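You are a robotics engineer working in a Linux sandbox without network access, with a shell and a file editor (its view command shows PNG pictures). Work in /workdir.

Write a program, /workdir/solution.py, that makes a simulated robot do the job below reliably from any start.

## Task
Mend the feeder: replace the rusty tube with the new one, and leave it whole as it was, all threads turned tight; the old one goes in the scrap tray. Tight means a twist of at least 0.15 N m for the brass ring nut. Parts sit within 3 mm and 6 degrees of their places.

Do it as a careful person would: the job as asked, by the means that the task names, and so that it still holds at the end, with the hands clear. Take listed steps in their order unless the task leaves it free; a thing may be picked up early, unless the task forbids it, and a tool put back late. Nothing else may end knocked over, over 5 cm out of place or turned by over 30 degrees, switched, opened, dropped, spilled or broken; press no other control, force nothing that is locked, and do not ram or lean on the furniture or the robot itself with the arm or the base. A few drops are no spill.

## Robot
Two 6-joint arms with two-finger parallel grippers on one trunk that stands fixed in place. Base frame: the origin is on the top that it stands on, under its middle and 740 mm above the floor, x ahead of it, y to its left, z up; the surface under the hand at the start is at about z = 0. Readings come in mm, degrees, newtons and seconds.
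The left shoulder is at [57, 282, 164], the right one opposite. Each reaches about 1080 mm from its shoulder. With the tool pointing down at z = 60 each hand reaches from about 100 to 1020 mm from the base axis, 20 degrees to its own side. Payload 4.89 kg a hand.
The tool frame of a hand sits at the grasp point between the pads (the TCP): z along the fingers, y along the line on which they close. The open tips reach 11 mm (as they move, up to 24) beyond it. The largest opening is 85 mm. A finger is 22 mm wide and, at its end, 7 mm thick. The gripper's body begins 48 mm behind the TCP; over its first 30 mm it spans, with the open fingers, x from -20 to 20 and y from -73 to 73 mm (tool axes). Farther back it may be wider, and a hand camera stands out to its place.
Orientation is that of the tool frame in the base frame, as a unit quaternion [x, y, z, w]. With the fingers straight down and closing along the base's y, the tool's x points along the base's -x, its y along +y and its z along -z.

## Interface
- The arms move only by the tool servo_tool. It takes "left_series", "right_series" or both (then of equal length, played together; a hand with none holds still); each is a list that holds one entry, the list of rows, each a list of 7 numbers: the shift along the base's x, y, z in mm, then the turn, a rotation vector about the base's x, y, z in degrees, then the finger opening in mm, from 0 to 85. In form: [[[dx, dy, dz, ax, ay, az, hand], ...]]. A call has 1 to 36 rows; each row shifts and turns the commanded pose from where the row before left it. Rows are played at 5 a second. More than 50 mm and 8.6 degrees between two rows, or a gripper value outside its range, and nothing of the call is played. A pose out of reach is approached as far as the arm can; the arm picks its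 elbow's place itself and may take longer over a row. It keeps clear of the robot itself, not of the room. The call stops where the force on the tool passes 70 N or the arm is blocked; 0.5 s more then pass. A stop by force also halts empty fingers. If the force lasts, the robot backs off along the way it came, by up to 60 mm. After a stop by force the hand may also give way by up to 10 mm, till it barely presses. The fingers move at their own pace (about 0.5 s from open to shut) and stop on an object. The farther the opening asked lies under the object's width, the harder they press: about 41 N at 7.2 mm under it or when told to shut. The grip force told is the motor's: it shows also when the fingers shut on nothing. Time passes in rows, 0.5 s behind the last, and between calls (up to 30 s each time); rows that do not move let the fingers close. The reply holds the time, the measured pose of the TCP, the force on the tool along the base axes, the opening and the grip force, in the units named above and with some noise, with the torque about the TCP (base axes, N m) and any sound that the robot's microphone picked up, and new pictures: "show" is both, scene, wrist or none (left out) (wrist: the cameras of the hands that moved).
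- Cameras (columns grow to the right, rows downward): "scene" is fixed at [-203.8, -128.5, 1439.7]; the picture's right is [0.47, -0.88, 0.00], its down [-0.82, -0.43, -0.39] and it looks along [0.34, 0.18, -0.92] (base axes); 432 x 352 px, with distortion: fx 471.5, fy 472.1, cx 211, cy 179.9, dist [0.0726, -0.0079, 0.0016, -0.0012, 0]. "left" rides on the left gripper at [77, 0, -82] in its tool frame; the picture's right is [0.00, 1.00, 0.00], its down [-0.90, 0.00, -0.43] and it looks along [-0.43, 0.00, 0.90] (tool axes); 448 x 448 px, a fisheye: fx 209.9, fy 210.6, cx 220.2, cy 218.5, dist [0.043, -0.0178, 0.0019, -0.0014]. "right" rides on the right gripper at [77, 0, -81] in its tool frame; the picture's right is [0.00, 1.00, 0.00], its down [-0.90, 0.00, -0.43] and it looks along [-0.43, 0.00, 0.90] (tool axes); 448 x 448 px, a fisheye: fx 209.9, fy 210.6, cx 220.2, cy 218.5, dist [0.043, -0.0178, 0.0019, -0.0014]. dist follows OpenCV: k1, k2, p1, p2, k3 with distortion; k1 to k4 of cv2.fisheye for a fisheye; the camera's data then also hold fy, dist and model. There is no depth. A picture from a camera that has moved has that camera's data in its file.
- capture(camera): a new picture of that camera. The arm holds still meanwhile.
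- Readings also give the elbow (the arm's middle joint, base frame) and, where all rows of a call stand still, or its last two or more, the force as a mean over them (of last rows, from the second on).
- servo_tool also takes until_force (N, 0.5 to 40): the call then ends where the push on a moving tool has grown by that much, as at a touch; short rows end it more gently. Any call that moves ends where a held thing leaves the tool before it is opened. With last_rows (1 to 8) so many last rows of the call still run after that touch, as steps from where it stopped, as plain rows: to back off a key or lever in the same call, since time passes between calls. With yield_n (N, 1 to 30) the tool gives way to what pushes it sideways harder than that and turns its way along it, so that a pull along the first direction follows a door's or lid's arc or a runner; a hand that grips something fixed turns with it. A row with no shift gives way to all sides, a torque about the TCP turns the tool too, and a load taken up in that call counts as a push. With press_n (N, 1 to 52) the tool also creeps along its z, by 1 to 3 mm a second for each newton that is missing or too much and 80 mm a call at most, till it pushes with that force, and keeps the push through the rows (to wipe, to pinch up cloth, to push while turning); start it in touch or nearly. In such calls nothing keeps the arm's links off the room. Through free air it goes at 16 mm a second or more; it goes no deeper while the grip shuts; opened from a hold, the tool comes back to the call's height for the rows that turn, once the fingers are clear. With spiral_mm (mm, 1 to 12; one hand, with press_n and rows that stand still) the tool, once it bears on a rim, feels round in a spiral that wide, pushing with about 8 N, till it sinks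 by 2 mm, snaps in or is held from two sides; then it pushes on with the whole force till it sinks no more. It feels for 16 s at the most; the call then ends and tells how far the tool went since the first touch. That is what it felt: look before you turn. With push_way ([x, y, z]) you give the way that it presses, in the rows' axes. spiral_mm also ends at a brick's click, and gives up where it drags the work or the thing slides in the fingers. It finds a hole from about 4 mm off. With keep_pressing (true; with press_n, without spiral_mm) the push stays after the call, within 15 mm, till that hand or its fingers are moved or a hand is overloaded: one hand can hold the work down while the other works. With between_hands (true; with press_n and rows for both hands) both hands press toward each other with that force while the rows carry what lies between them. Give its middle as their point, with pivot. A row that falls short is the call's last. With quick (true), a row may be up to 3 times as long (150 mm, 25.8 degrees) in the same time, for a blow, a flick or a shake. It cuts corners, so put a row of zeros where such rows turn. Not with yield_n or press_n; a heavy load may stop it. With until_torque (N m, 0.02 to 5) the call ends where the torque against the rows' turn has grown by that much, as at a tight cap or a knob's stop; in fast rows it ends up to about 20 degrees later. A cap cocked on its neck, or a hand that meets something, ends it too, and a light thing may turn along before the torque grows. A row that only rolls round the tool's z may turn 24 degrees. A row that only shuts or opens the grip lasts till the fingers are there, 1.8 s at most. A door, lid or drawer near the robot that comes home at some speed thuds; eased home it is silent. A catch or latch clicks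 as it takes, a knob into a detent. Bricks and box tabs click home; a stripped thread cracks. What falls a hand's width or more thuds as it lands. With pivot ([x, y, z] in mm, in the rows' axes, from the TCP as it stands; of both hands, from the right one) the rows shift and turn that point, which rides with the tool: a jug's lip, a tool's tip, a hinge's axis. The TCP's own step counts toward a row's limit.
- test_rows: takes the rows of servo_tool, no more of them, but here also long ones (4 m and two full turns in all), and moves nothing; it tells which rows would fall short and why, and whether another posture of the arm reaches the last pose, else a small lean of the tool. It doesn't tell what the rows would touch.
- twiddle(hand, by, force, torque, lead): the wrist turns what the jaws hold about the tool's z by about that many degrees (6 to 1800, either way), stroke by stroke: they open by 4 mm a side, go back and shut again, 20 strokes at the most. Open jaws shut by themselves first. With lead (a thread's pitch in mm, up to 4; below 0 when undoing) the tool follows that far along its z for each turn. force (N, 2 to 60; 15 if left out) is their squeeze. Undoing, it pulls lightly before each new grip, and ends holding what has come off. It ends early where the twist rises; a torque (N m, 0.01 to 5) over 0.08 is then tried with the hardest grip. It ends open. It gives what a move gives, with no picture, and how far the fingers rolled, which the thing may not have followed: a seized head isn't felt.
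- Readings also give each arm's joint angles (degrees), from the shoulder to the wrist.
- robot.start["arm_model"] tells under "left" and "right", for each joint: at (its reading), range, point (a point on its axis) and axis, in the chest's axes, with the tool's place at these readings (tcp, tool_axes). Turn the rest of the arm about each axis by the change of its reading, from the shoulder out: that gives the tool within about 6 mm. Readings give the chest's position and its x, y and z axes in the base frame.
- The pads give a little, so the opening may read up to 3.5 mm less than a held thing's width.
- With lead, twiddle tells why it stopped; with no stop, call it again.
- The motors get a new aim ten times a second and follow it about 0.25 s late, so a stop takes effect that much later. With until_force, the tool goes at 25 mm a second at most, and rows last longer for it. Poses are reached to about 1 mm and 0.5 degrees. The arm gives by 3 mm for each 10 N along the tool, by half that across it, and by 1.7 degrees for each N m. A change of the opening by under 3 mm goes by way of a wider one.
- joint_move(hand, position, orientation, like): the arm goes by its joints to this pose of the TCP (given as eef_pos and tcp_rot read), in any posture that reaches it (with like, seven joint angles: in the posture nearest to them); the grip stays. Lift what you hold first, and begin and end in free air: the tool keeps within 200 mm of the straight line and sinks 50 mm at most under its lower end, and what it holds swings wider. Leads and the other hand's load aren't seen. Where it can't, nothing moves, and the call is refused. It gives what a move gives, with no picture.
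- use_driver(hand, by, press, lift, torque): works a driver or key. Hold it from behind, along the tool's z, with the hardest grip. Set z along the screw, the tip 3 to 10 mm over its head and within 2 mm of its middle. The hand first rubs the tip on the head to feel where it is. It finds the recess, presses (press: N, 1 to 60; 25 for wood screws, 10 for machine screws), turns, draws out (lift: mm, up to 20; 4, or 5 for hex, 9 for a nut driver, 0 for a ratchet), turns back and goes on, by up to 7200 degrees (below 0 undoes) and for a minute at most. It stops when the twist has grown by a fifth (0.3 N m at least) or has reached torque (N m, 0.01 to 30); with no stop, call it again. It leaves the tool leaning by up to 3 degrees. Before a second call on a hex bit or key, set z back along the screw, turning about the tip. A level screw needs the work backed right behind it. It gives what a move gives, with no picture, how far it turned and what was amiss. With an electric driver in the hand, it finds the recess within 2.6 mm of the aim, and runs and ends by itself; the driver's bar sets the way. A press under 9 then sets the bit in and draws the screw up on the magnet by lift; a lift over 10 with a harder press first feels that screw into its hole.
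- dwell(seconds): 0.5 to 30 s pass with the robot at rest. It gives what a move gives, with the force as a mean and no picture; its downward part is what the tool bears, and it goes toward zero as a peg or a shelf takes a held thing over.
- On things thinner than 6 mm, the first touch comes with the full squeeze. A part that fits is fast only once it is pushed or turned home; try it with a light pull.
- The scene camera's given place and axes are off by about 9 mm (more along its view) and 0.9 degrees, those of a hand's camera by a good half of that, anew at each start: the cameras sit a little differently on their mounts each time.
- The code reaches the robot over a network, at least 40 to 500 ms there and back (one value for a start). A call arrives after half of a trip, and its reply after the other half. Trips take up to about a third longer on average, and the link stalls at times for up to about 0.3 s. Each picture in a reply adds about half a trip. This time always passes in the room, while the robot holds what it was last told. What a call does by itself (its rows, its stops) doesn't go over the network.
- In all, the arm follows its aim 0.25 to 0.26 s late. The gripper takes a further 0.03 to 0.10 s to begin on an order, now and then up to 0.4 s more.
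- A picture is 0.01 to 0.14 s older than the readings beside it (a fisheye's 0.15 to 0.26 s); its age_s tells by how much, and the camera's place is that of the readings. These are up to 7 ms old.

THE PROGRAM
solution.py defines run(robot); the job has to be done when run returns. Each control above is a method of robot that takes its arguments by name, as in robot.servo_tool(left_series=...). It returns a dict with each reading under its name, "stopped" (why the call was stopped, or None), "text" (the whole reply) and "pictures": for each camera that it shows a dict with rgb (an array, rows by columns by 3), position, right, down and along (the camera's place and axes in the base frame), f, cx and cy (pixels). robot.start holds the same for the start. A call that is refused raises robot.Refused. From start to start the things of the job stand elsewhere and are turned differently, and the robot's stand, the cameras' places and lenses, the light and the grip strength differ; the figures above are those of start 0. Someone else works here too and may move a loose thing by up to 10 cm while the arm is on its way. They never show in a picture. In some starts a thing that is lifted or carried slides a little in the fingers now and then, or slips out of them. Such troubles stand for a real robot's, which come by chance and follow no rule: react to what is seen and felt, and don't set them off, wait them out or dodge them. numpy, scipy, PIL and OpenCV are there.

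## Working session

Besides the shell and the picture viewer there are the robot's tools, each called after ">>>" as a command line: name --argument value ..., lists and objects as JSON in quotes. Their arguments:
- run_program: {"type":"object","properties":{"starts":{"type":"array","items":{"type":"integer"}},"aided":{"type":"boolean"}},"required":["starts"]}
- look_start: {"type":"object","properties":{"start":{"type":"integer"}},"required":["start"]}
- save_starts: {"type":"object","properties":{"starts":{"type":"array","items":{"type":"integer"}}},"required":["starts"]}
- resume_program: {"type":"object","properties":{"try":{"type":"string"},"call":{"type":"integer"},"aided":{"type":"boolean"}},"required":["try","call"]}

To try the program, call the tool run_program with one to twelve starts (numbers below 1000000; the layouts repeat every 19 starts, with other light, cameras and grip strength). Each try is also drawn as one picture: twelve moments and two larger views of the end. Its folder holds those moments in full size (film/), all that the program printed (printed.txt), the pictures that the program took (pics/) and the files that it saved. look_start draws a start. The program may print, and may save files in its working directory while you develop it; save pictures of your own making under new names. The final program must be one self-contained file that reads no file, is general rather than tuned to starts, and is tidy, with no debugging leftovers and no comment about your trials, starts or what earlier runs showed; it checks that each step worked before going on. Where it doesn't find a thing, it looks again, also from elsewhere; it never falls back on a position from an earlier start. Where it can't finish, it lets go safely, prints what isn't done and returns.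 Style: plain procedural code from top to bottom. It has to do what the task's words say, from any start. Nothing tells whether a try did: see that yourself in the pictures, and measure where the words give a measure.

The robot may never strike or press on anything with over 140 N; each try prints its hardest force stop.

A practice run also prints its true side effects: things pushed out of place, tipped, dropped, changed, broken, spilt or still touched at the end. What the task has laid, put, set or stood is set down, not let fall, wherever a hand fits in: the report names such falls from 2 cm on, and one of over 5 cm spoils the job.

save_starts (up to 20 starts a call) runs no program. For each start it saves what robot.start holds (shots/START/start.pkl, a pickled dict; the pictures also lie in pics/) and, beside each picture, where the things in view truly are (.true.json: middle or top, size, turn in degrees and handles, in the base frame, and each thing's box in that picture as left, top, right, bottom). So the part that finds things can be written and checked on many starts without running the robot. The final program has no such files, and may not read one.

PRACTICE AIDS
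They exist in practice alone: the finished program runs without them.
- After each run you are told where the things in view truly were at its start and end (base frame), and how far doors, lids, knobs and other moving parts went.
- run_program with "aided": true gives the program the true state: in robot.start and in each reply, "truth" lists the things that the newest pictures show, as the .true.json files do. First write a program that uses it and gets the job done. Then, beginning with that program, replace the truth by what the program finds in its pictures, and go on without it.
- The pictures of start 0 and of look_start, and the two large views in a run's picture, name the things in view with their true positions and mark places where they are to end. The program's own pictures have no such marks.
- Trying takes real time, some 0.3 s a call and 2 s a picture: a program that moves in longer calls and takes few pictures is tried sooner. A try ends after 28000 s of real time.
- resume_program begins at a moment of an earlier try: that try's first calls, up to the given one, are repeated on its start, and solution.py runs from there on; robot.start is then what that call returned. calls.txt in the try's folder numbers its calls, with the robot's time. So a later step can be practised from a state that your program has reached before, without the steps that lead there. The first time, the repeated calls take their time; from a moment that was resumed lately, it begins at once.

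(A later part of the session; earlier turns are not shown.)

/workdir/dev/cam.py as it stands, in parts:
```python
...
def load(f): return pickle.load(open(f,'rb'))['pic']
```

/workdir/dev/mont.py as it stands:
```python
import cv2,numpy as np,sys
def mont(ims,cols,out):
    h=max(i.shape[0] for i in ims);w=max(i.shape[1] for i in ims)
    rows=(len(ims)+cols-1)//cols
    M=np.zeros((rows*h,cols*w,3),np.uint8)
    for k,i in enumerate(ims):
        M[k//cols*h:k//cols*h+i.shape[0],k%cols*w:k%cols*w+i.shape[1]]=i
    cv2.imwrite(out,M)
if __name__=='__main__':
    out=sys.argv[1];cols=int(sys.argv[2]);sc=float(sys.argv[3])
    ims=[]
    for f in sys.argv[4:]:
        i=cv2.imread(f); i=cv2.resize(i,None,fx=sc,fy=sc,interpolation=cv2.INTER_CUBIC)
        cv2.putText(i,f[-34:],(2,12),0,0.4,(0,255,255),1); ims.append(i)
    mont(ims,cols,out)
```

>>> run_program --starts '[212,213,214,215,216,217,218,219,220,221,222,223]'

```text
start 212: the program ran to its end; ended at 953 s after 588 calls; force stops 0; side effects: none; picture: runs/028_start212/film.png
truly, at the start (base frame, mm): new tube middle [272.0, 240.0, 69.0], turned -30.0 degrees; feeder roof middle [225.0, 20.0, 155.0], turned -90.0 degrees; red rain cap middle [225.0, 20.0, 178.0], turned -90.0 degrees; brass ring nut middle [225.0, 20.0, 206.0], turned -90.0 degrees; rusty tube middle [225.0, 20.0, 81.0], turned -90.0 degrees; scrap tray top [225.0, -158.0, 16.0], turned -90.0 degrees; leaflet middle [592.0, 426.0, 145.0], turned -90.0 degrees; nut feeder job board middle [421.0, 200.0, 11.0], turned -90.0 degrees
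truly, at the end (base frame, mm): new tube middle [224.0, 20.0, 81.0], turned -35.0 degrees; feeder roof middle [225.0, 19.0, 155.0], turned -90.0 degrees; red rain cap middle [225.0, 19.0, 178.0], turned -92.0 degrees; brass ring nut middle [225.0, 20.0, 206.0], turned -145.0 degrees; rusty tube middle [225.0, -158.0, 73.0], turned -89.0 degrees; scrap tray top [225.0, -158.0, 16.0], turned -90.0 degrees; feeder foot middle [225.0, 20.0, 103.0], turned -91.0 degrees; scrap tray middle [225.0, -158.0, 27.0], turned -90.0 degrees
The feeder is mended.

start 213: the program ran to its end; ended at 810 s after 595 calls; force stops 0; side effects: none; picture: runs/028_start213/film.png
truly, at the start (base frame, mm): new tube middle [171.0, 187.0, 69.0], turned -7.0 degrees; feeder roof middle [225.0, -30.0, 155.0], turned -90.0 degrees; red rain cap middle [225.0, -30.0, 178.0], turned -90.0 degrees; brass ring nut middle [225.0, -30.0, 206.0], turned -90.0 degrees; rusty tube middle [225.0, -30.0, 81.0], turned -90.0 degrees; scrap tray top [225.0, -208.0, 16.0], turned -90.0 degrees; leaflet middle [592.0, 376.0, 145.0], turned -90.0 degrees; nut feeder job board middle [421.0, 150.0, 11.0], turned -90.0 degrees
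truly, at the end (base frame, mm): feeder roof middle [226.0, -30.0, 155.0], turned -92.0 degrees; red rain cap middle [226.0, -30.0, 178.0], turned -92.0 degrees; brass ring nut middle [225.0, -30.0, 206.0], turned -156.0 degrees; rusty tube middle [224.0, -208.0, 73.0], turned -90.0 degrees; scrap tray top [225.0, -208.0, 16.0], turned -90.0 degrees; feeder foot middle [225.0, -30.0, 103.0], turned -90.0 degrees; scrap tray middle [225.0, -208.0, 27.0], turned -90.0 degrees
The feeder is mended.

start 214: the program ran to its end; ended at 1039 s after 665 calls; force stops 0; side effects: none; picture: runs/028_start214/film.png
truly, at the start (base frame, mm): new tube middle [242.0, 335.0, 69.0], turned -49.0 degrees; feeder roof middle [225.0, 70.0, 155.0], turned -90.0 degrees; red rain cap middle [225.0, 70.0, 178.0], turned -90.0 degrees; brass ring nut middle [225.0, 70.0, 206.0], turned -90.0 degrees; rusty tube middle [225.0, 70.0, 81.0], turned -90.0 degrees; scrap tray top [225.0, -108.0, 16.0], turned -90.0 degrees; leaflet middle [592.0, 476.0, 145.0], turned -90.0 degrees
truly, at the end (base frame, mm): new tube middle [224.0, 71.0, 81.0], turned -10.0 degrees; feeder roof middle [225.0, 71.0, 155.0], turned -91.0 degrees; red rain cap middle [225.0, 70.0, 178.0], turned -91.0 degrees; brass ring nut middle [225.0, 70.0, 206.0], turned 24.0 degrees; rusty tube middle [226.0, -108.0, 73.0], turned -90.0 degrees; scrap tray top [225.0, -108.0, 16.0], turned -90.0 degrees; feeder foot middle [225.0, 70.0, 103.0], turned -91.0 degrees; scrap tray middle [225.0, -108.0, 27.0], turned -90.0 degrees
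The feeder is mended.

start 215: the program ran to its end; ended at 758 s after 568 calls; force stops 0; side effects: none; picture: runs/028_start215/film.png
truly, at the start (base frame, mm): new tube middle [275.0, 209.0, 69.0], turned -144.0 degrees; feeder roof middle [225.0, 20.0, 155.0], turned -90.0 degrees; red rain cap middle [225.0, 20.0, 178.0], turned -90.0 degrees; brass ring nut middle [225.0, 20.0, 206.0], turned -90.0 degrees; rusty tube middle [225.0, 20.0, 81.0], turned -90.0 degrees; scrap tray top [225.0, -158.0, 16.0], turned -90.0 degrees; leaflet middle [592.0, 426.0, 145.0], turned -90.0 degrees; nut feeder job board middle [421.0, 200.0, 11.0], turned -90.0 degrees
truly, at the end (base frame, mm): new tube middle [225.0, 21.0, 81.0], turned -142.0 degrees; feeder roof middle [225.0, 20.0, 155.0], turned -90.0 degrees; red rain cap middle [225.0, 20.0, 178.0], turned -91.0 degrees; brass ring nut middle [225.0, 20.0, 206.0], turned 28.0 degrees; rusty tube middle [224.0, -157.0, 73.0], turned -90.0 degrees; scrap tray top [225.0, -158.0, 16.0], turned -90.0 degrees; feeder foot middle [225.0, 20.0, 103.0], turned -91.0 degrees; scrap tray middle [225.0, -158.0, 27.0], turned -90.0 degrees
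The feeder is mended.

start 216: the program ran to its end; ended at 936 s after 647 calls; force stops 0; side effects: none; picture: runs/028_start216/film.png
truly, at the start (base frame, mm): new tube middle [258.0, 159.0, 69.0], turned 137.0 degrees; feeder roof middle [225.0, 20.0, 155.0], turned -90.0 degrees; red rain cap middle [225.0, 20.0, 178.0], turned -90.0 degrees; brass ring nut middle [225.0, 20.0, 206.0], turned -90.0 degrees; rusty tube middle [225.0, 20.0, 81.0], turned -90.0 degrees; scrap tray top [225.0, -158.0, 16.0], turned -90.0 degrees; leaflet middle [592.0, 426.0, 145.0], turned -90.0 degrees; nut feeder job board middle [421.0, 200.0, 11.0], turned -90.0 degrees
truly, at the end (base frame, mm): feeder roof middle [226.0, 20.0, 155.0], turned -91.0 degrees; red rain cap middle [226.0, 20.0, 178.0], turned -91.0 degrees; brass ring nut middle [225.0, 20.0, 206.0], turned 24.0 degrees; rusty tube middle [226.0, -156.0, 73.0], turned -90.0 degrees; scrap tray top [225.0, -158.0, 16.0], turned -90.0 degrees; feeder foot middle [225.0, 20.0, 103.0], turned -91.0 degrees; scrap tray middle [225.0, -158.0, 27.0], turned -90.0 degrees
The feeder is mended.

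start 217: the program ran to its end; ended at 827 s after 546 calls; force stops 0; side effects: none; picture: runs/028_start217/film.png
truly, at the start (base frame, mm): new tube middle [185.0, 227.0, 69.0], turned -21.0 degrees; feeder roof middle [225.0, 70.0, 155.0], turned -90.0 degrees; red rain cap middle [225.0, 70.0, 178.0], turned -90.0 degrees; brass ring nut middle [225.0, 70.0, 206.0], turned -90.0 degrees; rusty tube middle [225.0, 70.0, 81.0], turned -90.0 degrees; scrap tray top [225.0, -108.0, 16.0], turned -90.0 degrees; nut feeder job board middle [421.0, 250.0, 11.0], turned -90.0 degrees; leaflet middle [592.0, 476.0, 145.0], turned -90.0 degrees
truly, at the end (base frame, mm): new tube middle [226.0, 70.0, 81.0], turned -22.0 degrees; feeder roof middle [226.0, 70.0, 155.0], turned -91.0 degrees; red rain cap middle [226.0, 70.0, 178.0], turned -91.0 degrees; brass ring nut middle [225.0, 70.0, 206.0], turned 24.0 degrees; rusty tube middle [226.0, -107.0, 73.0], turned -89.0 degrees; scrap tray top [225.0, -108.0, 16.0], turned -90.0 degrees; feeder foot middle [225.0, 70.0, 103.0], turned -91.0 degrees; scrap tray middle [225.0, -108.0, 27.0], turned -90.0 degrees
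The feeder is mended.

start 218: the program ran to its end; ended at 831 s after 563 calls; force stops 0; side effects: none; picture: runs/028_start218/film.png
truly, at the start (base frame, mm): new tube middle [231.0, 111.0, 69.0], turned 123.0 degrees; feeder roof middle [275.0, -130.0, 155.0], turned -90.0 degrees; red rain cap middle [275.0, -130.0, 178.0], turned -90.0 degrees; brass ring nut middle [275.0, -130.0, 206.0], turned -90.0 degrees; rusty tube middle [275.0, -130.0, 81.0], turned -90.0 degrees; scrap tray top [275.0, -308.0, 16.0], turned -90.0 degrees; nut feeder job board middle [471.0, 50.0, 11.0], turned -90.0 degrees; leaflet middle [642.0, 276.0, 145.0], turned -90.0 degrees
truly, at the end (base frame, mm): feeder roof middle [275.0, -130.0, 155.0], turned -90.0 degrees; red rain cap middle [276.0, -130.0, 178.0], turned -91.0 degrees; brass ring nut middle [275.0, -130.0, 206.0], turned 30.0 degrees; rusty tube middle [276.0, -308.0, 73.0], turned -90.0 degrees; scrap tray top [275.0, -308.0, 16.0], turned -90.0 degrees; feeder foot middle [275.0, -130.0, 103.0], turned -91.0 degrees; scrap tray middle [275.0, -308.0, 27.0], turned -90.0 degrees
The feeder is mended.

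start 219: the program ran to its end; ended at 1190 s after 722 calls; force stops 0; side effects: none; picture: runs/028_start219/film.png
truly, at the start (base frame, mm): new tube middle [229.0, 226.0, 69.0], turned 142.0 degrees; feeder roof middle [225.0, 20.0, 155.0], turned -90.0 degrees; red rain cap middle [225.0, 20.0, 178.0], turned -90.0 degrees; brass ring nut middle [225.0, 20.0, 206.0], turned -90.0 degrees; rusty tube middle [225.0, 20.0, 81.0], turned -90.0 degrees; scrap tray top [225.0, -158.0, 16.0], turned -90.0 degrees; leaflet middle [592.0, 426.0, 145.0], turned -90.0 degrees; nut feeder job board middle [421.0, 200.0, 11.0], turned -90.0 degrees; scrap tray middle [225.0, -158.0, 27.0], turned -90.0 degrees
truly, at the end (base frame, mm): feeder roof middle [225.0, 20.0, 155.0], turned -91.0 degrees; red rain cap middle [225.0, 20.0, 178.0], turned -118.0 degrees; brass ring nut middle [225.0, 20.0, 206.0], turned -160.0 degrees; rusty tube middle [225.0, -156.0, 73.0], turned -51.0 degrees; scrap tray top [225.0, -158.0, 16.0], turned -90.0 degrees; feeder foot middle [225.0, 20.0, 103.0], turned -91.0 degrees; scrap tray middle [225.0, -158.0, 27.0], turned -90.0 degrees
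The feeder is mended.

start 220: the program ran to its end; ended at 840 s after 600 calls; force stops 0; side effects: none; picture: runs/028_start220/film.png
truly, at the start (base frame, mm): new tube middle [124.0, 84.0, 27.0], turned -93.0 degrees; feeder roof middle [275.0, -130.0, 155.0], turned -90.0 degrees; red rain cap middle [275.0, -130.0, 178.0], turned -90.0 degrees; brass ring nut middle [275.0, -130.0, 206.0], turned -90.0 degrees; rusty tube middle [275.0, -130.0, 81.0], turned -90.0 degrees; scrap tray top [275.0, -308.0, 16.0], turned -90.0 degrees; nut feeder job board middle [471.0, 50.0, 11.0], turned -90.0 degrees; leaflet middle [642.0, 276.0, 145.0], turned -90.0 degrees; feeder foot middle [275.0, -130.0, 103.0], turned -90.0 degrees
truly, at the end (base frame, mm): feeder roof middle [275.0, -129.0, 155.0], turned -91.0 degrees; red rain cap middle [275.0, -129.0, 178.0], turned -93.0 degrees; brass ring nut middle [275.0, -130.0, 206.0], turned 33.0 degrees; rusty tube middle [276.0, -307.0, 73.0], turned -90.0 degrees; scrap tray top [275.0, -308.0, 16.0], turned -90.0 degrees; feeder foot middle [275.0, -130.0, 103.0], turned -91.0 degrees; scrap tray middle [275.0, -308.0, 27.0], turned -90.0 degrees
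The feeder is mended.

start 221: the program ran to its end; ended at 983 s after 683 calls; force stops 0; side effects: nf base was dropped, not set down; picture: runs/028_start221/film.png
truly, at the start (base frame, mm): new tube middle [276.0, 255.0, 69.0], turned -141.0 degrees; feeder roof middle [225.0, 20.0, 155.0], turned -90.0 degrees; red rain cap middle [225.0, 20.0, 178.0], turned -90.0 degrees; brass ring nut middle [225.0, 20.0, 206.0], turned -90.0 degrees; rusty tube middle [225.0, 20.0, 81.0], turned -90.0 degrees; scrap tray top [225.0, -158.0, 16.0], turned -90.0 degrees; leaflet middle [592.0, 426.0, 145.0], turned -90.0 degrees; nut feeder job board middle [421.0, 200.0, 11.0], turned -90.0 degrees
truly, at the end (base frame, mm): new tube middle [226.0, 20.0, 81.0], turned -141.0 degrees; feeder roof middle [225.0, 21.0, 155.0], turned -91.0 degrees; red rain cap middle [225.0, 20.0, 178.0], turned -53.0 degrees; brass ring nut middle [225.0, 20.0, 206.0], turned 26.0 degrees; rusty tube middle [225.0, -155.0, 73.0], turned -90.0 degrees; scrap tray top [225.0, -158.0, 16.0], turned -90.0 degrees; feeder foot middle [225.0, 20.0, 103.0], turned -91.0 degrees; scrap tray middle [225.0, -158.0, 27.0], turned -90.0 degrees
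The feeder is mended.

start 222: the program ran to its end; ended at 1156 s after 729 calls; force stops 0; side effects: none; picture: runs/028_start222/film.png
truly, at the start (base frame, mm): new tube middle [262.0, 222.0, 69.0], turned 50.0 degrees; feeder roof middle [225.0, 20.0, 155.0], turned -90.0 degrees; red rain cap middle [225.0, 20.0, 178.0], turned -90.0 degrees; brass ring nut middle [225.0, 20.0, 206.0], turned -90.0 degrees; rusty tube middle [225.0, 20.0, 81.0], turned -90.0 degrees; scrap tray top [225.0, -158.0, 16.0], turned -90.0 degrees; leaflet middle [592.0, 426.0, 145.0], turned -90.0 degrees; nut feeder job board middle [421.0, 200.0, 11.0], turned -90.0 degrees
truly, at the end (base frame, mm): new tube middle [225.0, 21.0, 81.0], turned 46.0 degrees; feeder roof middle [225.0, 20.0, 155.0], turned -90.0 degrees; red rain cap middle [224.0, 20.0, 178.0], turned -96.0 degrees; brass ring nut middle [225.0, 20.0, 206.0], turned 27.0 degrees; rusty tube middle [225.0, -159.0, 73.0], turned -90.0 degrees; scrap tray top [225.0, -158.0, 16.0], turned -90.0 degrees; feeder foot middle [225.0, 20.0, 103.0], turned -91.0 degrees; scrap tray middle [225.0, -158.0, 27.0], turned -90.0 degrees
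The feeder is mended.

start 223: the program ran to its end; ended at 771 s after 568 calls; force stops 0; side effects: none; picture: runs/028_start223/film.png
truly, at the start (base frame, mm): new tube middle [296.0, 137.0, 69.0], turned 76.0 degrees; feeder roof middle [225.0, 20.0, 155.0], turned -90.0 degrees; red rain cap middle [225.0, 20.0, 178.0], turned -90.0 degrees; brass ring nut middle [225.0, 20.0, 206.0], turned -90.0 degrees; rusty tube middle [225.0, 20.0, 81.0], turned -90.0 degrees; scrap tray top [225.0, -158.0, 16.0], turned -90.0 degrees; leaflet middle [592.0, 426.0, 145.0], turned -90.0 degrees; nut feeder job board middle [421.0, 200.0, 11.0], turned -90.0 degrees
truly, at the end (base frame, mm): new tube middle [224.0, 20.0, 81.0], turned 75.0 degrees; feeder roof middle [225.0, 21.0, 155.0], turned -91.0 degrees; red rain cap middle [225.0, 21.0, 178.0], turned -91.0 degrees; brass ring nut middle [225.0, 20.0, 206.0], turned 32.0 degrees; rusty tube middle [227.0, -158.0, 73.0], turned -90.0 degrees; scrap tray top [225.0, -158.0, 16.0], turned -90.0 degrees; feeder foot middle [225.0, 20.0, 103.0], turned -91.0 degrees; scrap tray middle [225.0, -158.0, 27.0], turned -90.0 degrees
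The feeder is mended.
```

View /workdir/runs/028_start221/film.png

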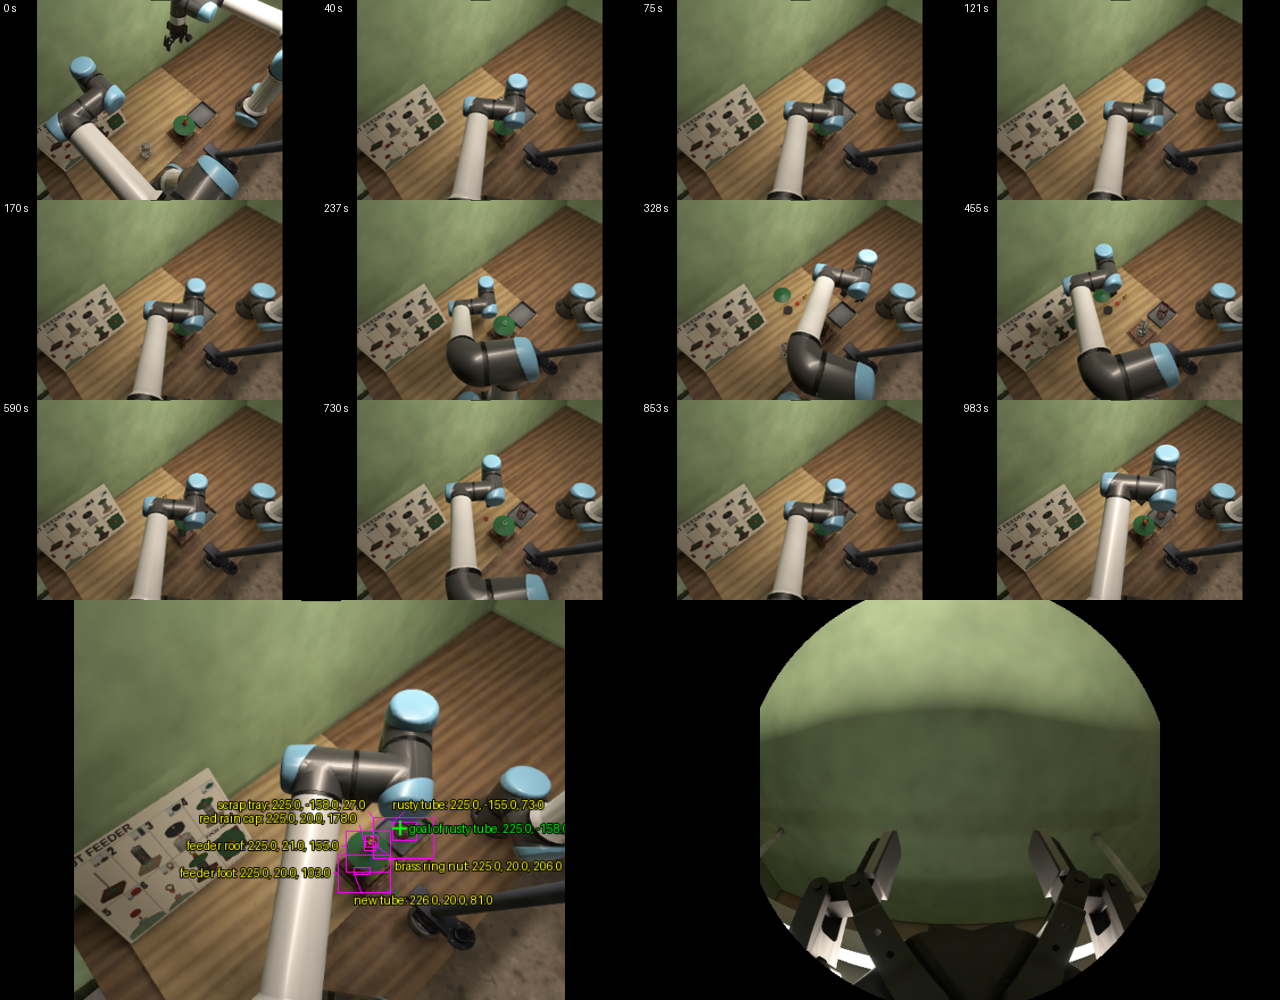

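```bash
cd /workdir/runs/028_start221; ls . film; ls pics | wc -l; grep -n capture calls.txt | awk '{printf "%s@%s ", $1, $2}'; echo; cat printed.txt; cat /workdir/dev/res.py
```

```text
.:
calls.txt
film
film.png
pics
printed.txt
solution.py

film:
00_0s.png
01_40s.png
02_75s.png
03_121s.png
04_170s.png
05_237s.png
06_328s.png
07_455s.png
08_590s.png
09_730s.png
10_853s.png
11_983s.png
118
7:7@13.4 9:9@14.7 13:13@20.0 17:17@29.6 21:21@37.0 24:24@41.5 140:140@222.5 163:163@253.8 186:186@286.5 210:210@321.8 215:215@327.9 219:219@332.3 233:233@353.3 238:238@359.2 242:242@363.6 245:245@365.8 271:271@403.3 275:275@406.0 280:280@412.1 286:286@419.4 305:305@450.7 311:311@456.2 317:317@467.2 332:332@488.0 341:341@500.9 347:347@507.3 353:353@517.4 372:372@540.0 377:377@544.7 382:382@550.1 387:387@555.7 392:392@560.7 398:398@570.7 412:412@590.7 422:422@603.8 428:428@609.5 434:434@621.0 453:453@644.9 458:458@649.5 463:463@654.6 468:468@660.4 473:473@664.8 479:479@675.9 493:493@694.4 508:508@711.2 513:513@716.0 518:518@721.5 523:523@727.1 528:528@731.6 534:534@742.7 548:548@762.5 557:557@773.0 563:563@778.8 569:569@789.8 585:585@811.5 682:682@981.0 
The feeder is mended.
# res.py 'run_dir:pkl_no:code' ...  -> a run() that restores the state of that picture
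import sys,pickle,re,numpy as np
out={}
for a in sys.argv[1:]:
    d,n,code=a.split(':',2); D=pickle.load(open('../runs/%s/v%03d.pkl'%(d,int(n)),'rb')); s=D['S']
    line=[l for l in open('../runs/%s/log.txt'%d) if 'view%d '%int(n) in l][0]
    print(d,line[:12],file=sys.stderr)
    out[tuple(np.round(D['tcp'],1).tolist())]=(dict(mount=list(map(float,s['mount'])),wood=list(map(float,s['wood'])),axis=list(map(float,s['axis']))),s['unsettled'],{k:(c,list(map(float,p)),list(map(float,q))) for k,(c,p,q) in D['seen'].items()},code)
print('''
_RES=%r
def run(robot):
    k=min(_RES,key=lambda k:np.linalg.norm(np.array(k)-robot.start['left_eef_pos'])); s,u,seen,code=_RES[k]
    S.clear(); S.update(hand='left',width=0,depth=0,robot=_Spy(robot),now=robot.start,opening=min(85,round(robot.start['left_finger_gap'])),held=None,unsettled=set(u),**{a:np.array(b) for a,b in s.items()})
    S['seen']={a:Sight(c,np.array(p),Rotation.from_quat(q)) for a,(c,p,q) in seen.items()}
    try: exec(code,globals())
    except (Stuck,Slipped) as e: print('ended',repr(e))
    print('t',S['now']['time'])
'''%out)
```

```bash
cd /workdir; sed -n 24,140p runs/028_start221/calls.txt | awk '{printf "%s:%s ", $1, $2}'; echo; sed -n 24,135p runs/028_start215/calls.txt | awk '{printf "%s:%s%s ", $1, $2, ($4=="capture"?"C":"")}'; cat > solution.py <<'E'
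def run(robot):
    print(robot.start['time'], robot.start['left_eef_pos'], robot.start['left_finger_gap'])
E
```

```text
24:41.5 25:42.6 26:43.9 27:45.0 28:48.1 29:49.4 30:50.3 31:52.4 32:53.3 33:55.8 34:56.7 35:58.9 36:59.8 37:60.9 38:63.2 39:64.5 40:66.8 41:67.7 42:69.8 43:70.7 44:71.8 45:74.1 46:75.2 47:77.5 48:78.5 49:80.6 50:81.5 51:82.6 52:84.9 53:86.2 54:88.5 55:89.4 56:91.5 57:92.3 58:93.5 59:96.0 60:97.3 61:99.6 62:100.5 63:102.6 64:103.5 65:105.6 66:106.5 67:108.0 68:110.4 69:111.5 70:113.8 71:114.7 72:116.8 73:117.7 74:118.8 75:121.1 76:122.4 77:124.7 78:125.7 79:127.8 80:128.7 81:129.8 82:132.2 83:133.5 84:135.8 85:136.7 86:138.8 87:139.7 88:140.8 89:143.1 90:144.4 91:146.7 92:147.6 93:149.7 94:150.6 95:151.7 96:154.0 97:155.3 98:157.6 99:158.5 100:160.6 101:161.5 102:162.7 103:165.0 104:166.3 105:168.6 106:169.5 107:171.6 108:172.6 109:173.8 110:176.1 111:177.5 112:179.8 113:180.7 114:182.8 115:183.7 116:184.8 117:187.1 118:188.4 119:190.7 120:191.7 121:193.7 122:194.6 123:196.8 124:197.6 125:197.8 126:198.0 127:203.3 128:205.6 129:207.5 130:209.2 131:210.3 132:212.2 133:214.1 134:215.2 135:216.3 136:218.2 137:220.5 138:221.4 139:222.3 140:222.5 
24:38.8 25:39.8 26:40.8 27:43.3 28:44.5 29:45.3 30:47.3 31:48.0 32:50.2 33:51.0 34:53.0 35:53.8 36:54.8 37:57.0 38:58.2 39:60.3 40:61.1 41:63.1 42:63.9 43:65.2 44:67.4 45:68.6 46:70.7 47:71.5 48:73.5 49:74.3 50:75.3 51:77.5 52:78.7 53:80.8 54:81.6 55:83.6 56:84.4 57:86.4 58:87.2 59:88.6 60:90.8 61:92.0 62:94.1 63:94.9 64:96.9 65:97.7 66:98.7 67:100.8 68:101.8 69:104.0 70:104.8 71:106.8 72:107.6 73:108.6 74:110.8 75:111.9 76:114.1 77:114.9 78:116.9 79:117.7 80:118.6 81:120.8 82:122.0 83:124.2 84:125.0 85:126.9 86:127.7 87:128.7 88:130.9 89:132.1 90:134.2 91:135.0 92:137.0 93:137.8 94:138.8 95:141.2 96:142.3 97:144.5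 98:145.3 99:147.3 100:148.1 101:149.2 102:151.4 103:152.4 104:154.7 105:155.5 106:157.5 107:158.3 108:159.4 109:161.6 110:162.6 111:164.8 112:165.6 113:167.6 114:168.3 115:169.3 116:171.5 117:172.8 118:175.0 119:175.8 120:177.8 121:178.6 122:180.6 123:181.4 124:181.5 125:181.6 126:186.9 127:189.1 128:190.7 129:192.3 130:193.2 131:195.0 132:196.9 133:198.1 134:199.1 135:200.9 
```

>>> resume_program --try "028_start221" --call 139 --aided true

```text
start 221: the program ran to its end; ended at 222 s after 0 calls; force stops 0; side effects: none; picture: runs/029_start221/film.png
truly, at the start (base frame, mm): new tube middle [276.0, 255.0, 69.0], turned -141.0 degrees; feeder roof middle [225.0, 20.0, 155.0], turned -90.0 degrees; red rain cap middle [225.0, 20.0, 178.0], turned -90.0 degrees; brass ring nut middle [225.0, 20.0, 206.0], turned -90.0 degrees; rusty tube middle [225.0, 20.0, 81.0], turned -90.0 degrees; scrap tray top [225.0, -158.0, 16.0], turned -90.0 degrees; leaflet middle [592.0, 426.0, 145.0], turned -90.0 degrees; nut feeder job board middle [421.0, 200.0, 11.0], turned -90.0 degrees
truly, at the end (base frame, mm): new tube middle [276.0, 255.0, 69.0], turned -141.0 degrees; feeder roof middle [225.0, 21.0, 155.0], turned -90.0 degrees; red rain cap middle [225.0, 21.0, 178.0], turned -90.0 degrees; brass ring nut middle [474.0, -74.0, 34.0], turned -90.0 degrees; rusty tube middle [225.0, 20.0, 81.0], turned -90.0 degrees; scrap tray top [225.0, -158.0, 16.0], turned -90.0 degrees; feeder foot middle [225.0, 20.0, 103.0], turned -90.0 degrees; scrap tray middle [225.0, -158.0, 27.0], turned -90.0 degrees; nut feeder job board middle [421.0, 200.0, 11.0], turned -90.0 degrees
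222.3 [224.5, 20.5, 229.5] 45.9
```

```bash
cd /workdir/dev; cat > pm.py <<'E'
# pm.py run first last cols scale -> m.png of the program's own pictures
import sys,glob,cv2,numpy as np
from mont import mont
d='../runs/'+sys.argv[1]; calls=[l.split() for l in open(d+'/calls.txt') if 'capture' in l]
fs=[f for f in sorted(glob.glob(d+'/pics/*_left.png')) if not f.split('/')[-1].startswith('000')]
ims=[]
for f,c in list(zip(fs,calls))[int(sys.argv[2]):int(sys.argv[3])]:
    i=cv2.resize(cv2.imread(f)[20:340,40:400],None,fx=float(sys.argv[5]),fy=float(sys.argv[5]),interpolation=cv2.INTER_AREA); cv2.putText(i,'c%s %ss'%(c[0],c[1]),(2,14),0,0.5,(0,255,255),1); ims.append(i)
print(len(fs),len(calls)); mont(ims,int(sys.argv[4]),'m.png')
E
ls ../runs/028_start221/pics | head -12; python pm.py 028_start221 6 57 8 0.62
```

```text
000_left.json
000_left.png
000_right.json
000_right.png
000_scene.json
000_scene.png
009_left.json
009_left.png
011_left.json
011_left.png
016_left.json
016_left.png
56 56
```

View /workdir/dev/m.png

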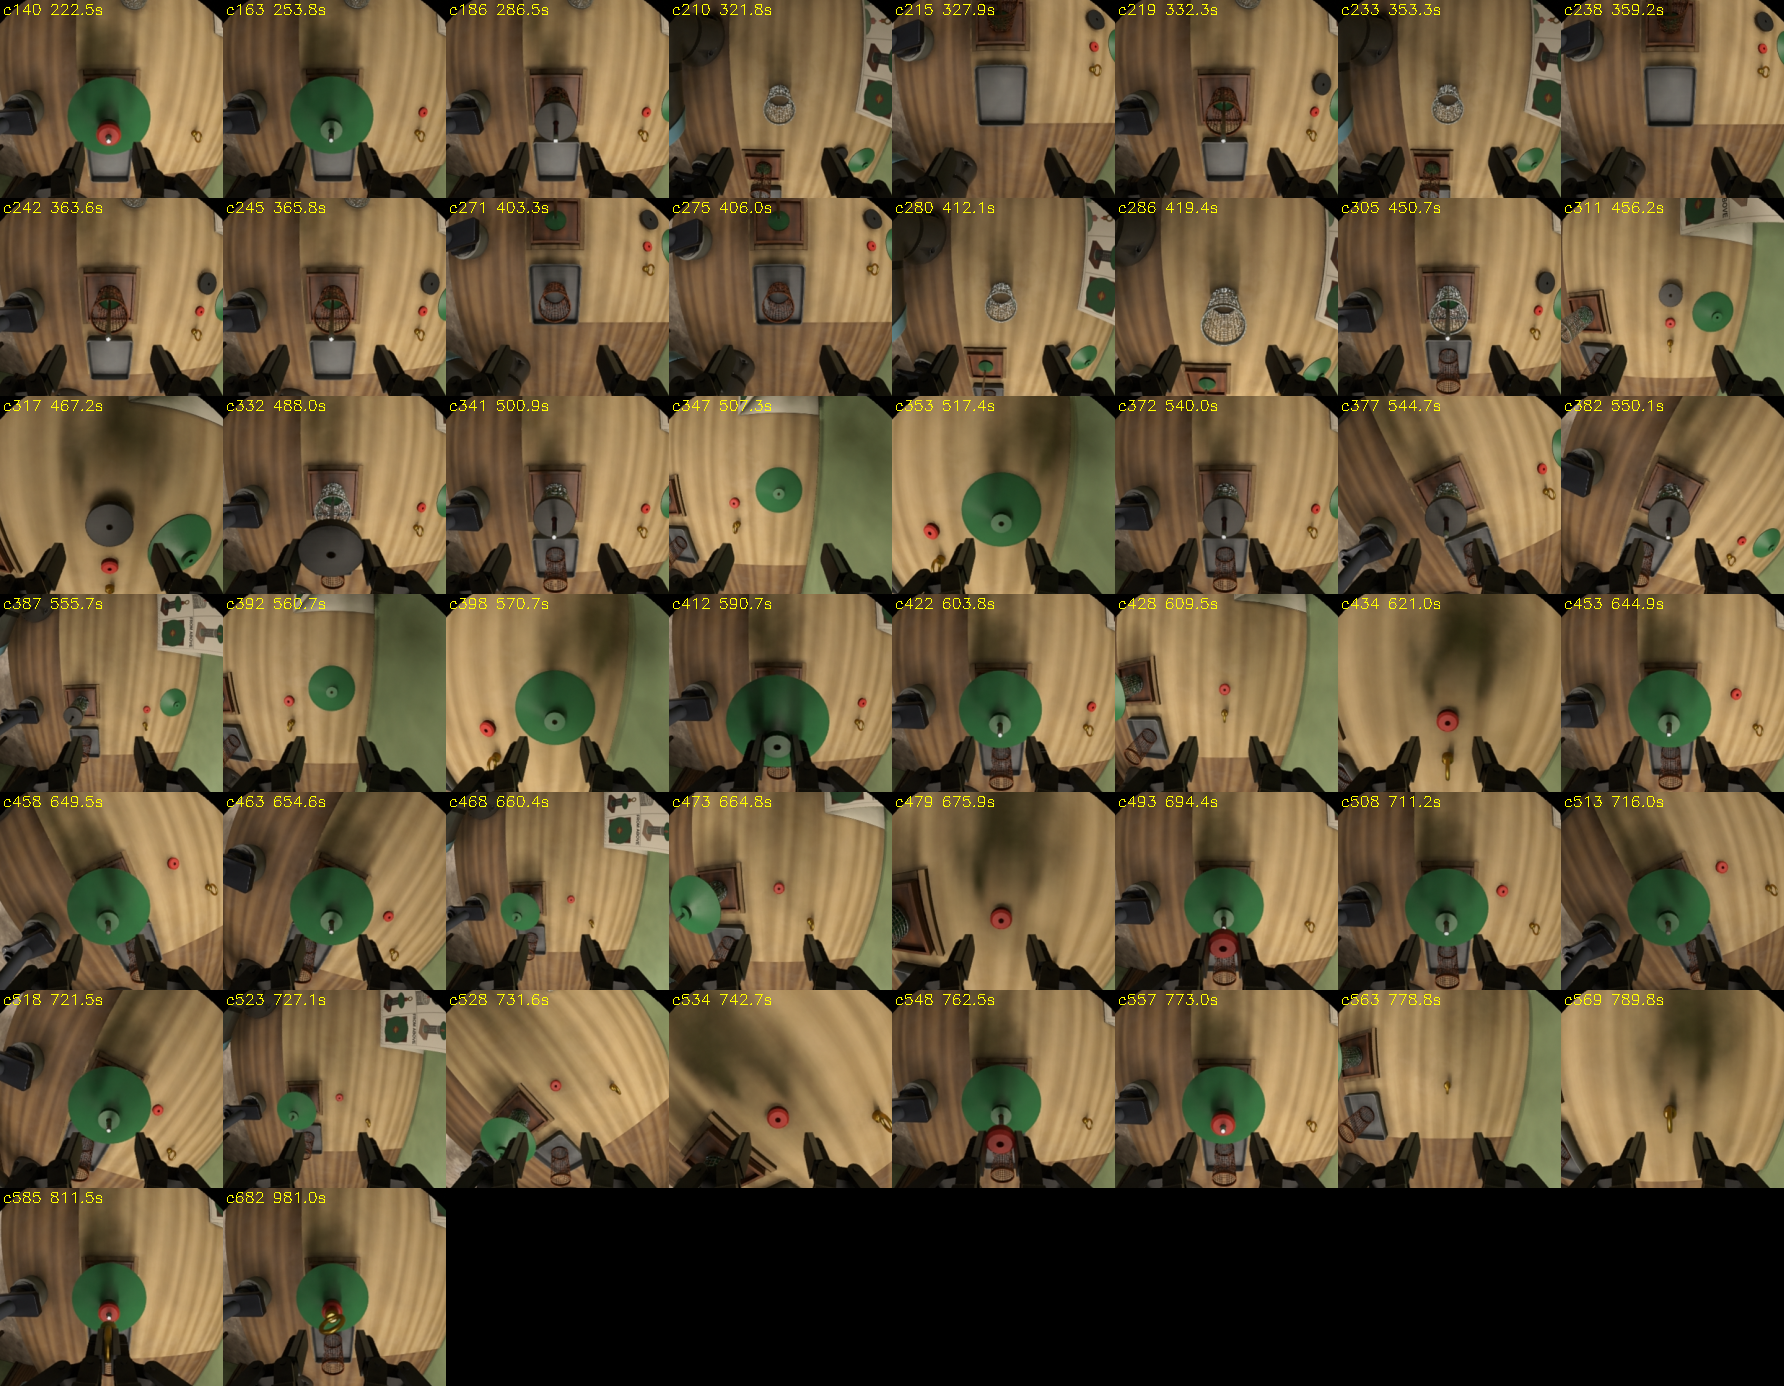

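```bash
cd /workdir; sed -n 217,236p runs/028_start221/calls.txt | tr '\n' ';'; echo; sed -n 245,272p runs/028_start221/calls.txt | tr '\n' ';'
```

```text
217 331.1 s servo_tool;218 332.0 s servo_tool;219 332.3 s capture;220 333.4 s servo_tool;221 334.8 s servo_tool;222 337.6 s servo_tool;223 338.5 s servo_tool;224 341.5 s servo_tool;225 342.4 s servo_tool;226 344.0 s servo_tool;227 347.4 s servo_tool;228 348.7 s servo_tool;229 349.0 s test_rows;230 351.3 s servo_tool;231 352.2 s servo_tool;232 353.1 s servo_tool;233 353.3 s capture;234 354.0 s test_rows;235 357.3 s servo_tool;236 358.2 s servo_tool;
245 365.8 s capture;246 366.9 s servo_tool;247 367.8 s servo_tool;248 370.7 s servo_tool;249 371.6 s servo_tool;250 372.5 s servo_tool;251 373.4 s servo_tool;252 374.3 s servo_tool;253 375.2 s servo_tool;254 376.1 s servo_tool;255 378.8 s servo_tool;256 380.6 s servo_tool;257 383.9 s servo_tool;258 384.1 s test_rows;259 386.5 s servo_tool;260 388.8 s servo_tool;261 391.4 s servo_tool;262 393.9 s servo_tool;263 394.8 s servo_tool;264 396.7 s servo_tool;265 398.6 s servo_tool;266 399.7 s servo_tool;267 400.8 s servo_tool;268 400.9 s test_rows;269 402.2 s servo_tool;270 403.1 s servo_tool;271 403.3 s capture;272 404.0 s test_rows;
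```

>>> resume_program --try "028_start221" --call 232 --aided true

```text
start 221: the program ran to its end; ended at 352 s after 0 calls; force stops 0; side effects: nf rusty was dropped, not set down; picture: runs/030_start221/film.png
truly, at the start (base frame, mm): new tube middle [276.0, 255.0, 69.0], turned -141.0 degrees; feeder roof middle [225.0, 20.0, 155.0], turned -90.0 degrees; red rain cap middle [225.0, 20.0, 178.0], turned -90.0 degrees; brass ring nut middle [225.0, 20.0, 206.0], turned -90.0 degrees; rusty tube middle [225.0, 20.0, 81.0], turned -90.0 degrees; scrap tray top [225.0, -158.0, 16.0], turned -90.0 degrees; leaflet middle [592.0, 426.0, 145.0], turned -90.0 degrees; nut feeder job board middle [421.0, 200.0, 11.0], turned -90.0 degrees
truly, at the end (base frame, mm): new tube middle [276.0, 255.0, 69.0], turned -141.0 degrees; black collar middle [475.0, 70.0, 22.0], turned -90.0 degrees; feeder roof middle [594.0, 20.0, 29.0], turned -90.0 degrees; red rain cap middle [475.0, -10.0, 18.0], turned -90.0 degrees; brass ring nut middle [474.0, -74.0, 34.0], turned -90.0 degrees; rusty tube middle [225.0, 20.0, 81.0], turned -92.0 degrees; scrap tray top [225.0, -158.0, 16.0], turned -90.0 degrees; nut feeder job board middle [421.0, 200.0, 11.0], turned -90.0 degrees; feeder foot middle [225.0, 20.0, 103.0], turned -90.0 degrees; leaflet middle [592.0, 426.0, 145.0], turned -90.0 degrees
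351.9 [275.5, 254.7, 261.9] 79.5
```

>>> resume_program --try "028_start221" --call 305 --aided true

```text
start 221: the program ran to its end; ended at 451 s after 0 calls; force stops 0; side effects: none; picture: runs/031_start221/film.png
truly, at the start (base frame, mm): new tube middle [276.0, 255.0, 69.0], turned -141.0 degrees; feeder roof middle [225.0, 20.0, 155.0], turned -90.0 degrees; red rain cap middle [225.0, 20.0, 178.0], turned -90.0 degrees; brass ring nut middle [225.0, 20.0, 206.0], turned -90.0 degrees; rusty tube middle [225.0, 20.0, 81.0], turned -90.0 degrees; scrap tray top [225.0, -158.0, 16.0], turned -90.0 degrees; leaflet middle [592.0, 426.0, 145.0], turned -90.0 degrees; nut feeder job board middle [421.0, 200.0, 11.0], turned -90.0 degrees
truly, at the end (base frame, mm): new tube middle [384.0, 236.0, 69.0], turned -141.0 degrees; black collar middle [475.0, 70.0, 22.0], turned -90.0 degrees; feeder roof middle [594.0, 20.0, 29.0], turned -90.0 degrees; red rain cap middle [475.0, -10.0, 18.0], turned -90.0 degrees; brass ring nut middle [474.0, -74.0, 34.0], turned -90.0 degrees; rusty tube middle [383.0, -78.0, 69.0], turned -90.0 degrees; scrap tray top [225.0, -158.0, 16.0], turned -90.0 degrees; feeder foot middle [225.0, 20.0, 103.0], turned -90.0 degrees; nut feeder job board middle [421.0, 200.0, 11.0], turned -90.0 degrees; scrap tray middle [225.0, -158.0, 27.0], turned -90.0 degrees
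450.8 [223.4, 151.8, 208.6] 80.0
```

>>> resume_program --try "028_start221" --call 557 --aided true

```text
start 221: the program ran to its end; ended at 774 s after 0 calls; force stops 1, the hardest at 70 N; side effects: none; picture: runs/032_start221/film.png
truly, at the start (base frame, mm): new tube middle [276.0, 255.0, 69.0], turned -141.0 degrees; feeder roof middle [225.0, 20.0, 155.0], turned -90.0 degrees; red rain cap middle [225.0, 20.0, 178.0], turned -90.0 degrees; brass ring nut middle [225.0, 20.0, 206.0], turned -90.0 degrees; rusty tube middle [225.0, 20.0, 81.0], turned -90.0 degrees; scrap tray top [225.0, -158.0, 16.0], turned -90.0 degrees; leaflet middle [592.0, 426.0, 145.0], turned -90.0 degrees; nut feeder job board middle [421.0, 200.0, 11.0], turned -90.0 degrees
truly, at the end (base frame, mm): new tube middle [359.0, 241.0, 69.0], turned 179.0 degrees; black collar middle [475.0, 70.0, 22.0], turned -90.0 degrees; feeder roof middle [594.0, 20.0, 29.0], turned -90.0 degrees; red rain cap middle [475.0, -10.0, 18.0], turned -90.0 degrees; brass ring nut middle [474.0, -74.0, 34.0], turned -90.0 degrees; rusty tube middle [383.0, -78.0, 69.0], turned -90.0 degrees; scrap tray top [225.0, -158.0, 16.0], turned -90.0 degrees; feeder foot middle [225.0, 20.0, 103.0], turned -90.0 degrees; scrap tray middle [225.0, -158.0, 27.0], turned -90.0 degrees; nut feeder job board middle [421.0, 200.0, 11.0], turned -90.0 degrees
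774.1 [68.9, 150.9, 230.7] 50.8
```

```bash
cd /workdir; cat > solution.py <<'E'
def show(r):
    t = {x['name']: x for x in r.get('truth') or [] if 'centre' in x}
    print(r['time'], r['left_eef_pos'], r['left_finger_gap'], r['left_grip_force'], r['left_contact_force'], r.get('stopped'), [l for l in r.get('text', '').split('\n') if 'heard' in l],
          [(k, t[k]['centre'], t[k].get('tilt')) for k in ('rusty tube', 'feeder foot') if k in t])
def run(robot):
    show(robot.start)
    for k in range(7):
        show(robot.servo_tool(left_series=[[[0, 0, 14.2, 0, 0, 0, 0]] * 2], show='wrist'))
E
```

```text
(no output)
```

>>> resume_program --try "028_start221" --call 226 --aided true

```text
start 221: the program ran to its end; ended at 351 s after 7 calls; force stops 0; side effects: nf rusty is still touched; picture: runs/033_start221/film.png
truly, at the start (base frame, mm): new tube middle [276.0, 255.0, 69.0], turned -141.0 degrees; feeder roof middle [225.0, 20.0, 155.0], turned -90.0 degrees; red rain cap middle [225.0, 20.0, 178.0], turned -90.0 degrees; brass ring nut middle [225.0, 20.0, 206.0], turned -90.0 degrees; rusty tube middle [225.0, 20.0, 81.0], turned -90.0 degrees; scrap tray top [225.0, -158.0, 16.0], turned -90.0 degrees; leaflet middle [592.0, 426.0, 145.0], turned -90.0 degrees; nut feeder job board middle [421.0, 200.0, 11.0], turned -90.0 degrees
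truly, at the end (base frame, mm): new tube middle [276.0, 255.0, 69.0], turned -141.0 degrees; black collar middle [475.0, 70.0, 22.0], turned -90.0 degrees; feeder roof middle [594.0, 19.0, 29.0], turned -90.0 degrees; red rain cap middle [475.0, -10.0, 18.0], turned -90.0 degrees; brass ring nut middle [474.0, -74.0, 34.0], turned -90.0 degrees; rusty tube middle [225.0, 21.0, 280.0], turned -90.0 degrees; scrap tray top [225.0, -158.0, 16.0], turned -90.0 degrees; feeder foot middle [225.0, 20.0, 103.0], turned -90.0 degrees; scrap tray middle [225.0, -158.0, 27.0], turned -90.0 degrees; nut feeder job board middle [421.0, 200.0, 11.0], turned -90.0 degrees
342.4 [225.1, 20.0, 153.9] 54.3 37.2 [0.0, -0.3, -0.2] None [] [('rusty tube', [225.0, 21.0, 81.0], 0), ('feeder foot', [225.0, 20.0, 103.0], 0)]
343.5 [224.8, 20.6, 181.8] 54.3 37.7 [-0.4, 0.9, -0.3] None [] [('rusty tube', [225.0, 21.0, 109.0], 0), ('feeder foot', [225.0, 20.0, 103.0], 0)]
344.7 [224.6, 20.5, 210.6] 54.3 37.6 [-0.5, 0.5, -0.8] None [] [('rusty tube', [224.0, 21.0, 138.0], 0), ('feeder foot', [225.0, 20.0, 103.0], 0)]
345.9 [224.8, 20.5, 239.1] 54.3 37.7 [-0.5, 0.3, -1.0] None [] [('rusty tube', [225.0, 21.0, 166.0], 0), ('feeder foot', [225.0, 20.0, 103.0], 0)]
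347.1 [224.6, 20.2, 268.0] 54.3 37.2 [0.2, -0.6, -0.5] None [] [('rusty tube', [225.0, 21.0, 195.0], 0), ('feeder foot', [225.0, 20.0, 103.0], 0)]
348.3 [224.6, 20.5, 296.0] 54.3 37.6 [-0.4, -0.6, -0.7] None [] [('rusty tube', [224.0, 21.0, 223.0], 0), ('feeder foot', [225.0, 20.0, 103.0], 0)]
349.5 [224.4, 20.4, 323.4] 54.3 37.5 [-0.2, -0.4, -0.9] None [] [('rusty tube', [224.0, 21.0, 251.0], 0), ('feeder foot', [225.0, 20.0, 103.0], 0)]
350.7 [225.0, 20.5, 352.6] 54.3 37.7 [0.3, -0.3, 0.6] None [] [('rusty tube', [225.0, 21.0, 280.0], 0), ('feeder foot', [225.0, 20.0, 103.0], 0)]
```

```bash
cd /workdir/runs; for d in 026_*; do grep -B2 "close_on (old tube" $d/log.txt | sed 's/y[0-9-]* F/F/; s/T .* g/g/' | cut -c1-110 | awk -v d=$d '{print d, $0}' | tail -2; done
```

```text
026_start200  334 c246 lower (148 4 3) -> False | p (223.6 19.9 147.9) F (-0.1 -0.2 -0.2) g 78.9 l
026_start200  336 c248 close_on (old tube 55 24) -> True | p (224.7 20.1 148.4) F (-0.1 0.2 0.3) g 54.8 l
026_start201  321 c233 lower (148 4 3) -> False | p (273.9 -128.7 146.5) F (-0.4 0.6 0.6) g 79.7 l
026_start201  323 c235 close_on (old tube 55 24) -> True | p (274.7 -129.8 147.1) F (0.9 -0.5 -0.6) g 54.4 l
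026_start202  304 c222 lower (148 4 3) -> False | p (225.4 21 148.1) F (0 -0.3 0.1) g 79.0 l
026_start202  308 c226 close_on (old tube 55 24) -> True | p (225.5 20.5 148.5) F (0.5 0.3 0.6) g 54.5 l
026_start203  377 c238 lower (148 4 3) -> False | p (224.5 21.3 147.8) F (-0.1 0 -0.4) g 79.2 l
026_start203  382 c242 close_on (old tube 55 24) -> True | p (224.5 20.4 148.6) F (-0.5 0.1 -0.2) g 54.2 l
026_start204  371 c215 lower (148 4 3) -> False | p (225.1 20.6 147.9) F (-0.4 -0.6 0.6) g 79.6 l
026_start204  378 c221 close_on (old tube 55 24) -> True | p (224.4 20.5 148.2) F (-1.3 0.2 2.5) g 54.3 l
026_start205  313 c234 lower (148 4 3) -> False | p (223.6 20.9 147.3) F (-0.7 -0.1 0.8) g 78.8 l
026_start205  316 c237 close_on (old tube 55 24) -> True | p (224.3 20.9 147.9) F (0.4 -0.4 0.3) g 54.5 l
026_start206  342 c232 lower (148 4 3) -> False | p (225.4 20 148.3) F (1.1 -0.2 0.1) g 78.7 l
026_start206  347 c236 close_on (old tube 55 24) -> True | p (224.9 20.5 148.7) F (-0.7 -0.6 0.1) g 54.6 l
026_start207  334 c229 lower (148 4 3) -> False | p (225.4 18.9 147.2) F (-0.6 0.1 -0.6) g 78.9 l
026_start207  337 c232 close_on (old tube 55 24) -> True | p (224.2 20 148) F (-0.3 -1 -0.5) g 54.4 l
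026_start208  310 c239 lower (148 4 3) -> False | p (224.5 19.9 147.9) F (0.7 0.6 0.2) g 78.8 l
026_start208  311 c240 close_on (old tube 55 24) -> True | p (224.4 20.1 148.4) F (0.7 0.1 -1) g 54.3 l
026_start209  322 c246 lower (148 4 3) -> False | p (225.1 19.9 147.4) F (-0.1 0.9 0.8) g 79.5 l
026_start209  328 c253 close_on (old tube 55 24) -> True | p (225 19 147.5) F (0.3 -0.4 -0.5) g 54.3 l
026_start210  316 c237 lower (148 4 3) -> False | p (223.8 20.2 147.4) F (-0.1 0.2 -1.1) g 79.2 l
026_start210  318 c239 close_on (old tube 55 24) -> True | p (224 20.1 148) F (-0.9 0.7 0.2) g 54.2 l
026_start211  332 c235 lower (148 4 3) -> False | p (225.2 -29.2 148.4) F (-0.1 0.6 0.4) g 78.8 l
026_start211  334 c236 close_on (old tube 55 24) -> True | p (225.2 -29.2 148.8) F (0.2 0.8 2.8) g 54.6 l
```

```bash
cd /workdir; cat > solution.py <<'E'
def run(robot):
    s = robot.start
    print(s['time'], s['left_eef_pos'], s['left_finger_gap'], s['left_contact_force'], s.get('stopped'), [l for l in s.get('text', '').split('\n') if 'heard' in l])
E
python - <<'E'
import json,glob
for f in sorted(glob.glob('/workdir/runs/028_start221/pics/*_left.json'))[7:17]:
    d=json.load(open(f)); print(f[-13:],d.get('position'),d.get('time'))
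E
```

```text
170_left.json [224.1, 95.7, 312.7] None
196_left.json [225.0, 95.4, 312.3] None
221_left.json [223.6, 96.3, 312.5] None
247_left.json [273.8, 331.3, 342.9] None
252_left.json [226.7, -80.0, 341.9] None
257_left.json [224.6, 96.6, 312.9] None
272_left.json [275.3, 329.6, 342.8] None
277_left.json [224.6, -79.5, 343.3] None
281_left.json [224.7, 96.5, 313.2] None
284_left.json [224.7, 96.5, 313.2] None
```

>>> resume_program --try "028_start221" --call 227 --aided false

```text
start 221: the program ran to its end; ended at 346 s after 0 calls; force stops 0; side effects: nf rusty is still touched; picture: runs/034_start221/film.png
truly, at the start (base frame, mm): new tube middle [276.0, 255.0, 69.0], turned -141.0 degrees; feeder roof middle [225.0, 20.0, 155.0], turned -90.0 degrees; red rain cap middle [225.0, 20.0, 178.0], turned -90.0 degrees; brass ring nut middle [225.0, 20.0, 206.0], turned -90.0 degrees; rusty tube middle [225.0, 20.0, 81.0], turned -90.0 degrees; scrap tray top [225.0, -158.0, 16.0], turned -90.0 degrees; leaflet middle [592.0, 426.0, 145.0], turned -90.0 degrees; nut feeder job board middle [421.0, 200.0, 11.0], turned -90.0 degrees
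truly, at the end (base frame, mm): new tube middle [276.0, 255.0, 69.0], turned -141.0 degrees; black collar middle [475.0, 70.0, 22.0], turned -90.0 degrees; feeder roof middle [594.0, 19.0, 29.0], turned -90.0 degrees; red rain cap middle [475.0, -10.0, 18.0], turned -90.0 degrees; brass ring nut middle [474.0, -74.0, 34.0], turned -90.0 degrees; rusty tube middle [225.0, 21.0, 265.0], turned -90.0 degrees; feeder foot middle [225.0, 20.0, 103.0], turned -90.0 degrees; scrap tray middle [225.0, -158.0, 27.0], turned -90.0 degrees; nut feeder job board middle [421.0, 200.0, 11.0], turned -90.0 degrees
345.8 [224.8, 20.4, 338.1] 54.0 [0.1, -0.4, -0.8] None []
```

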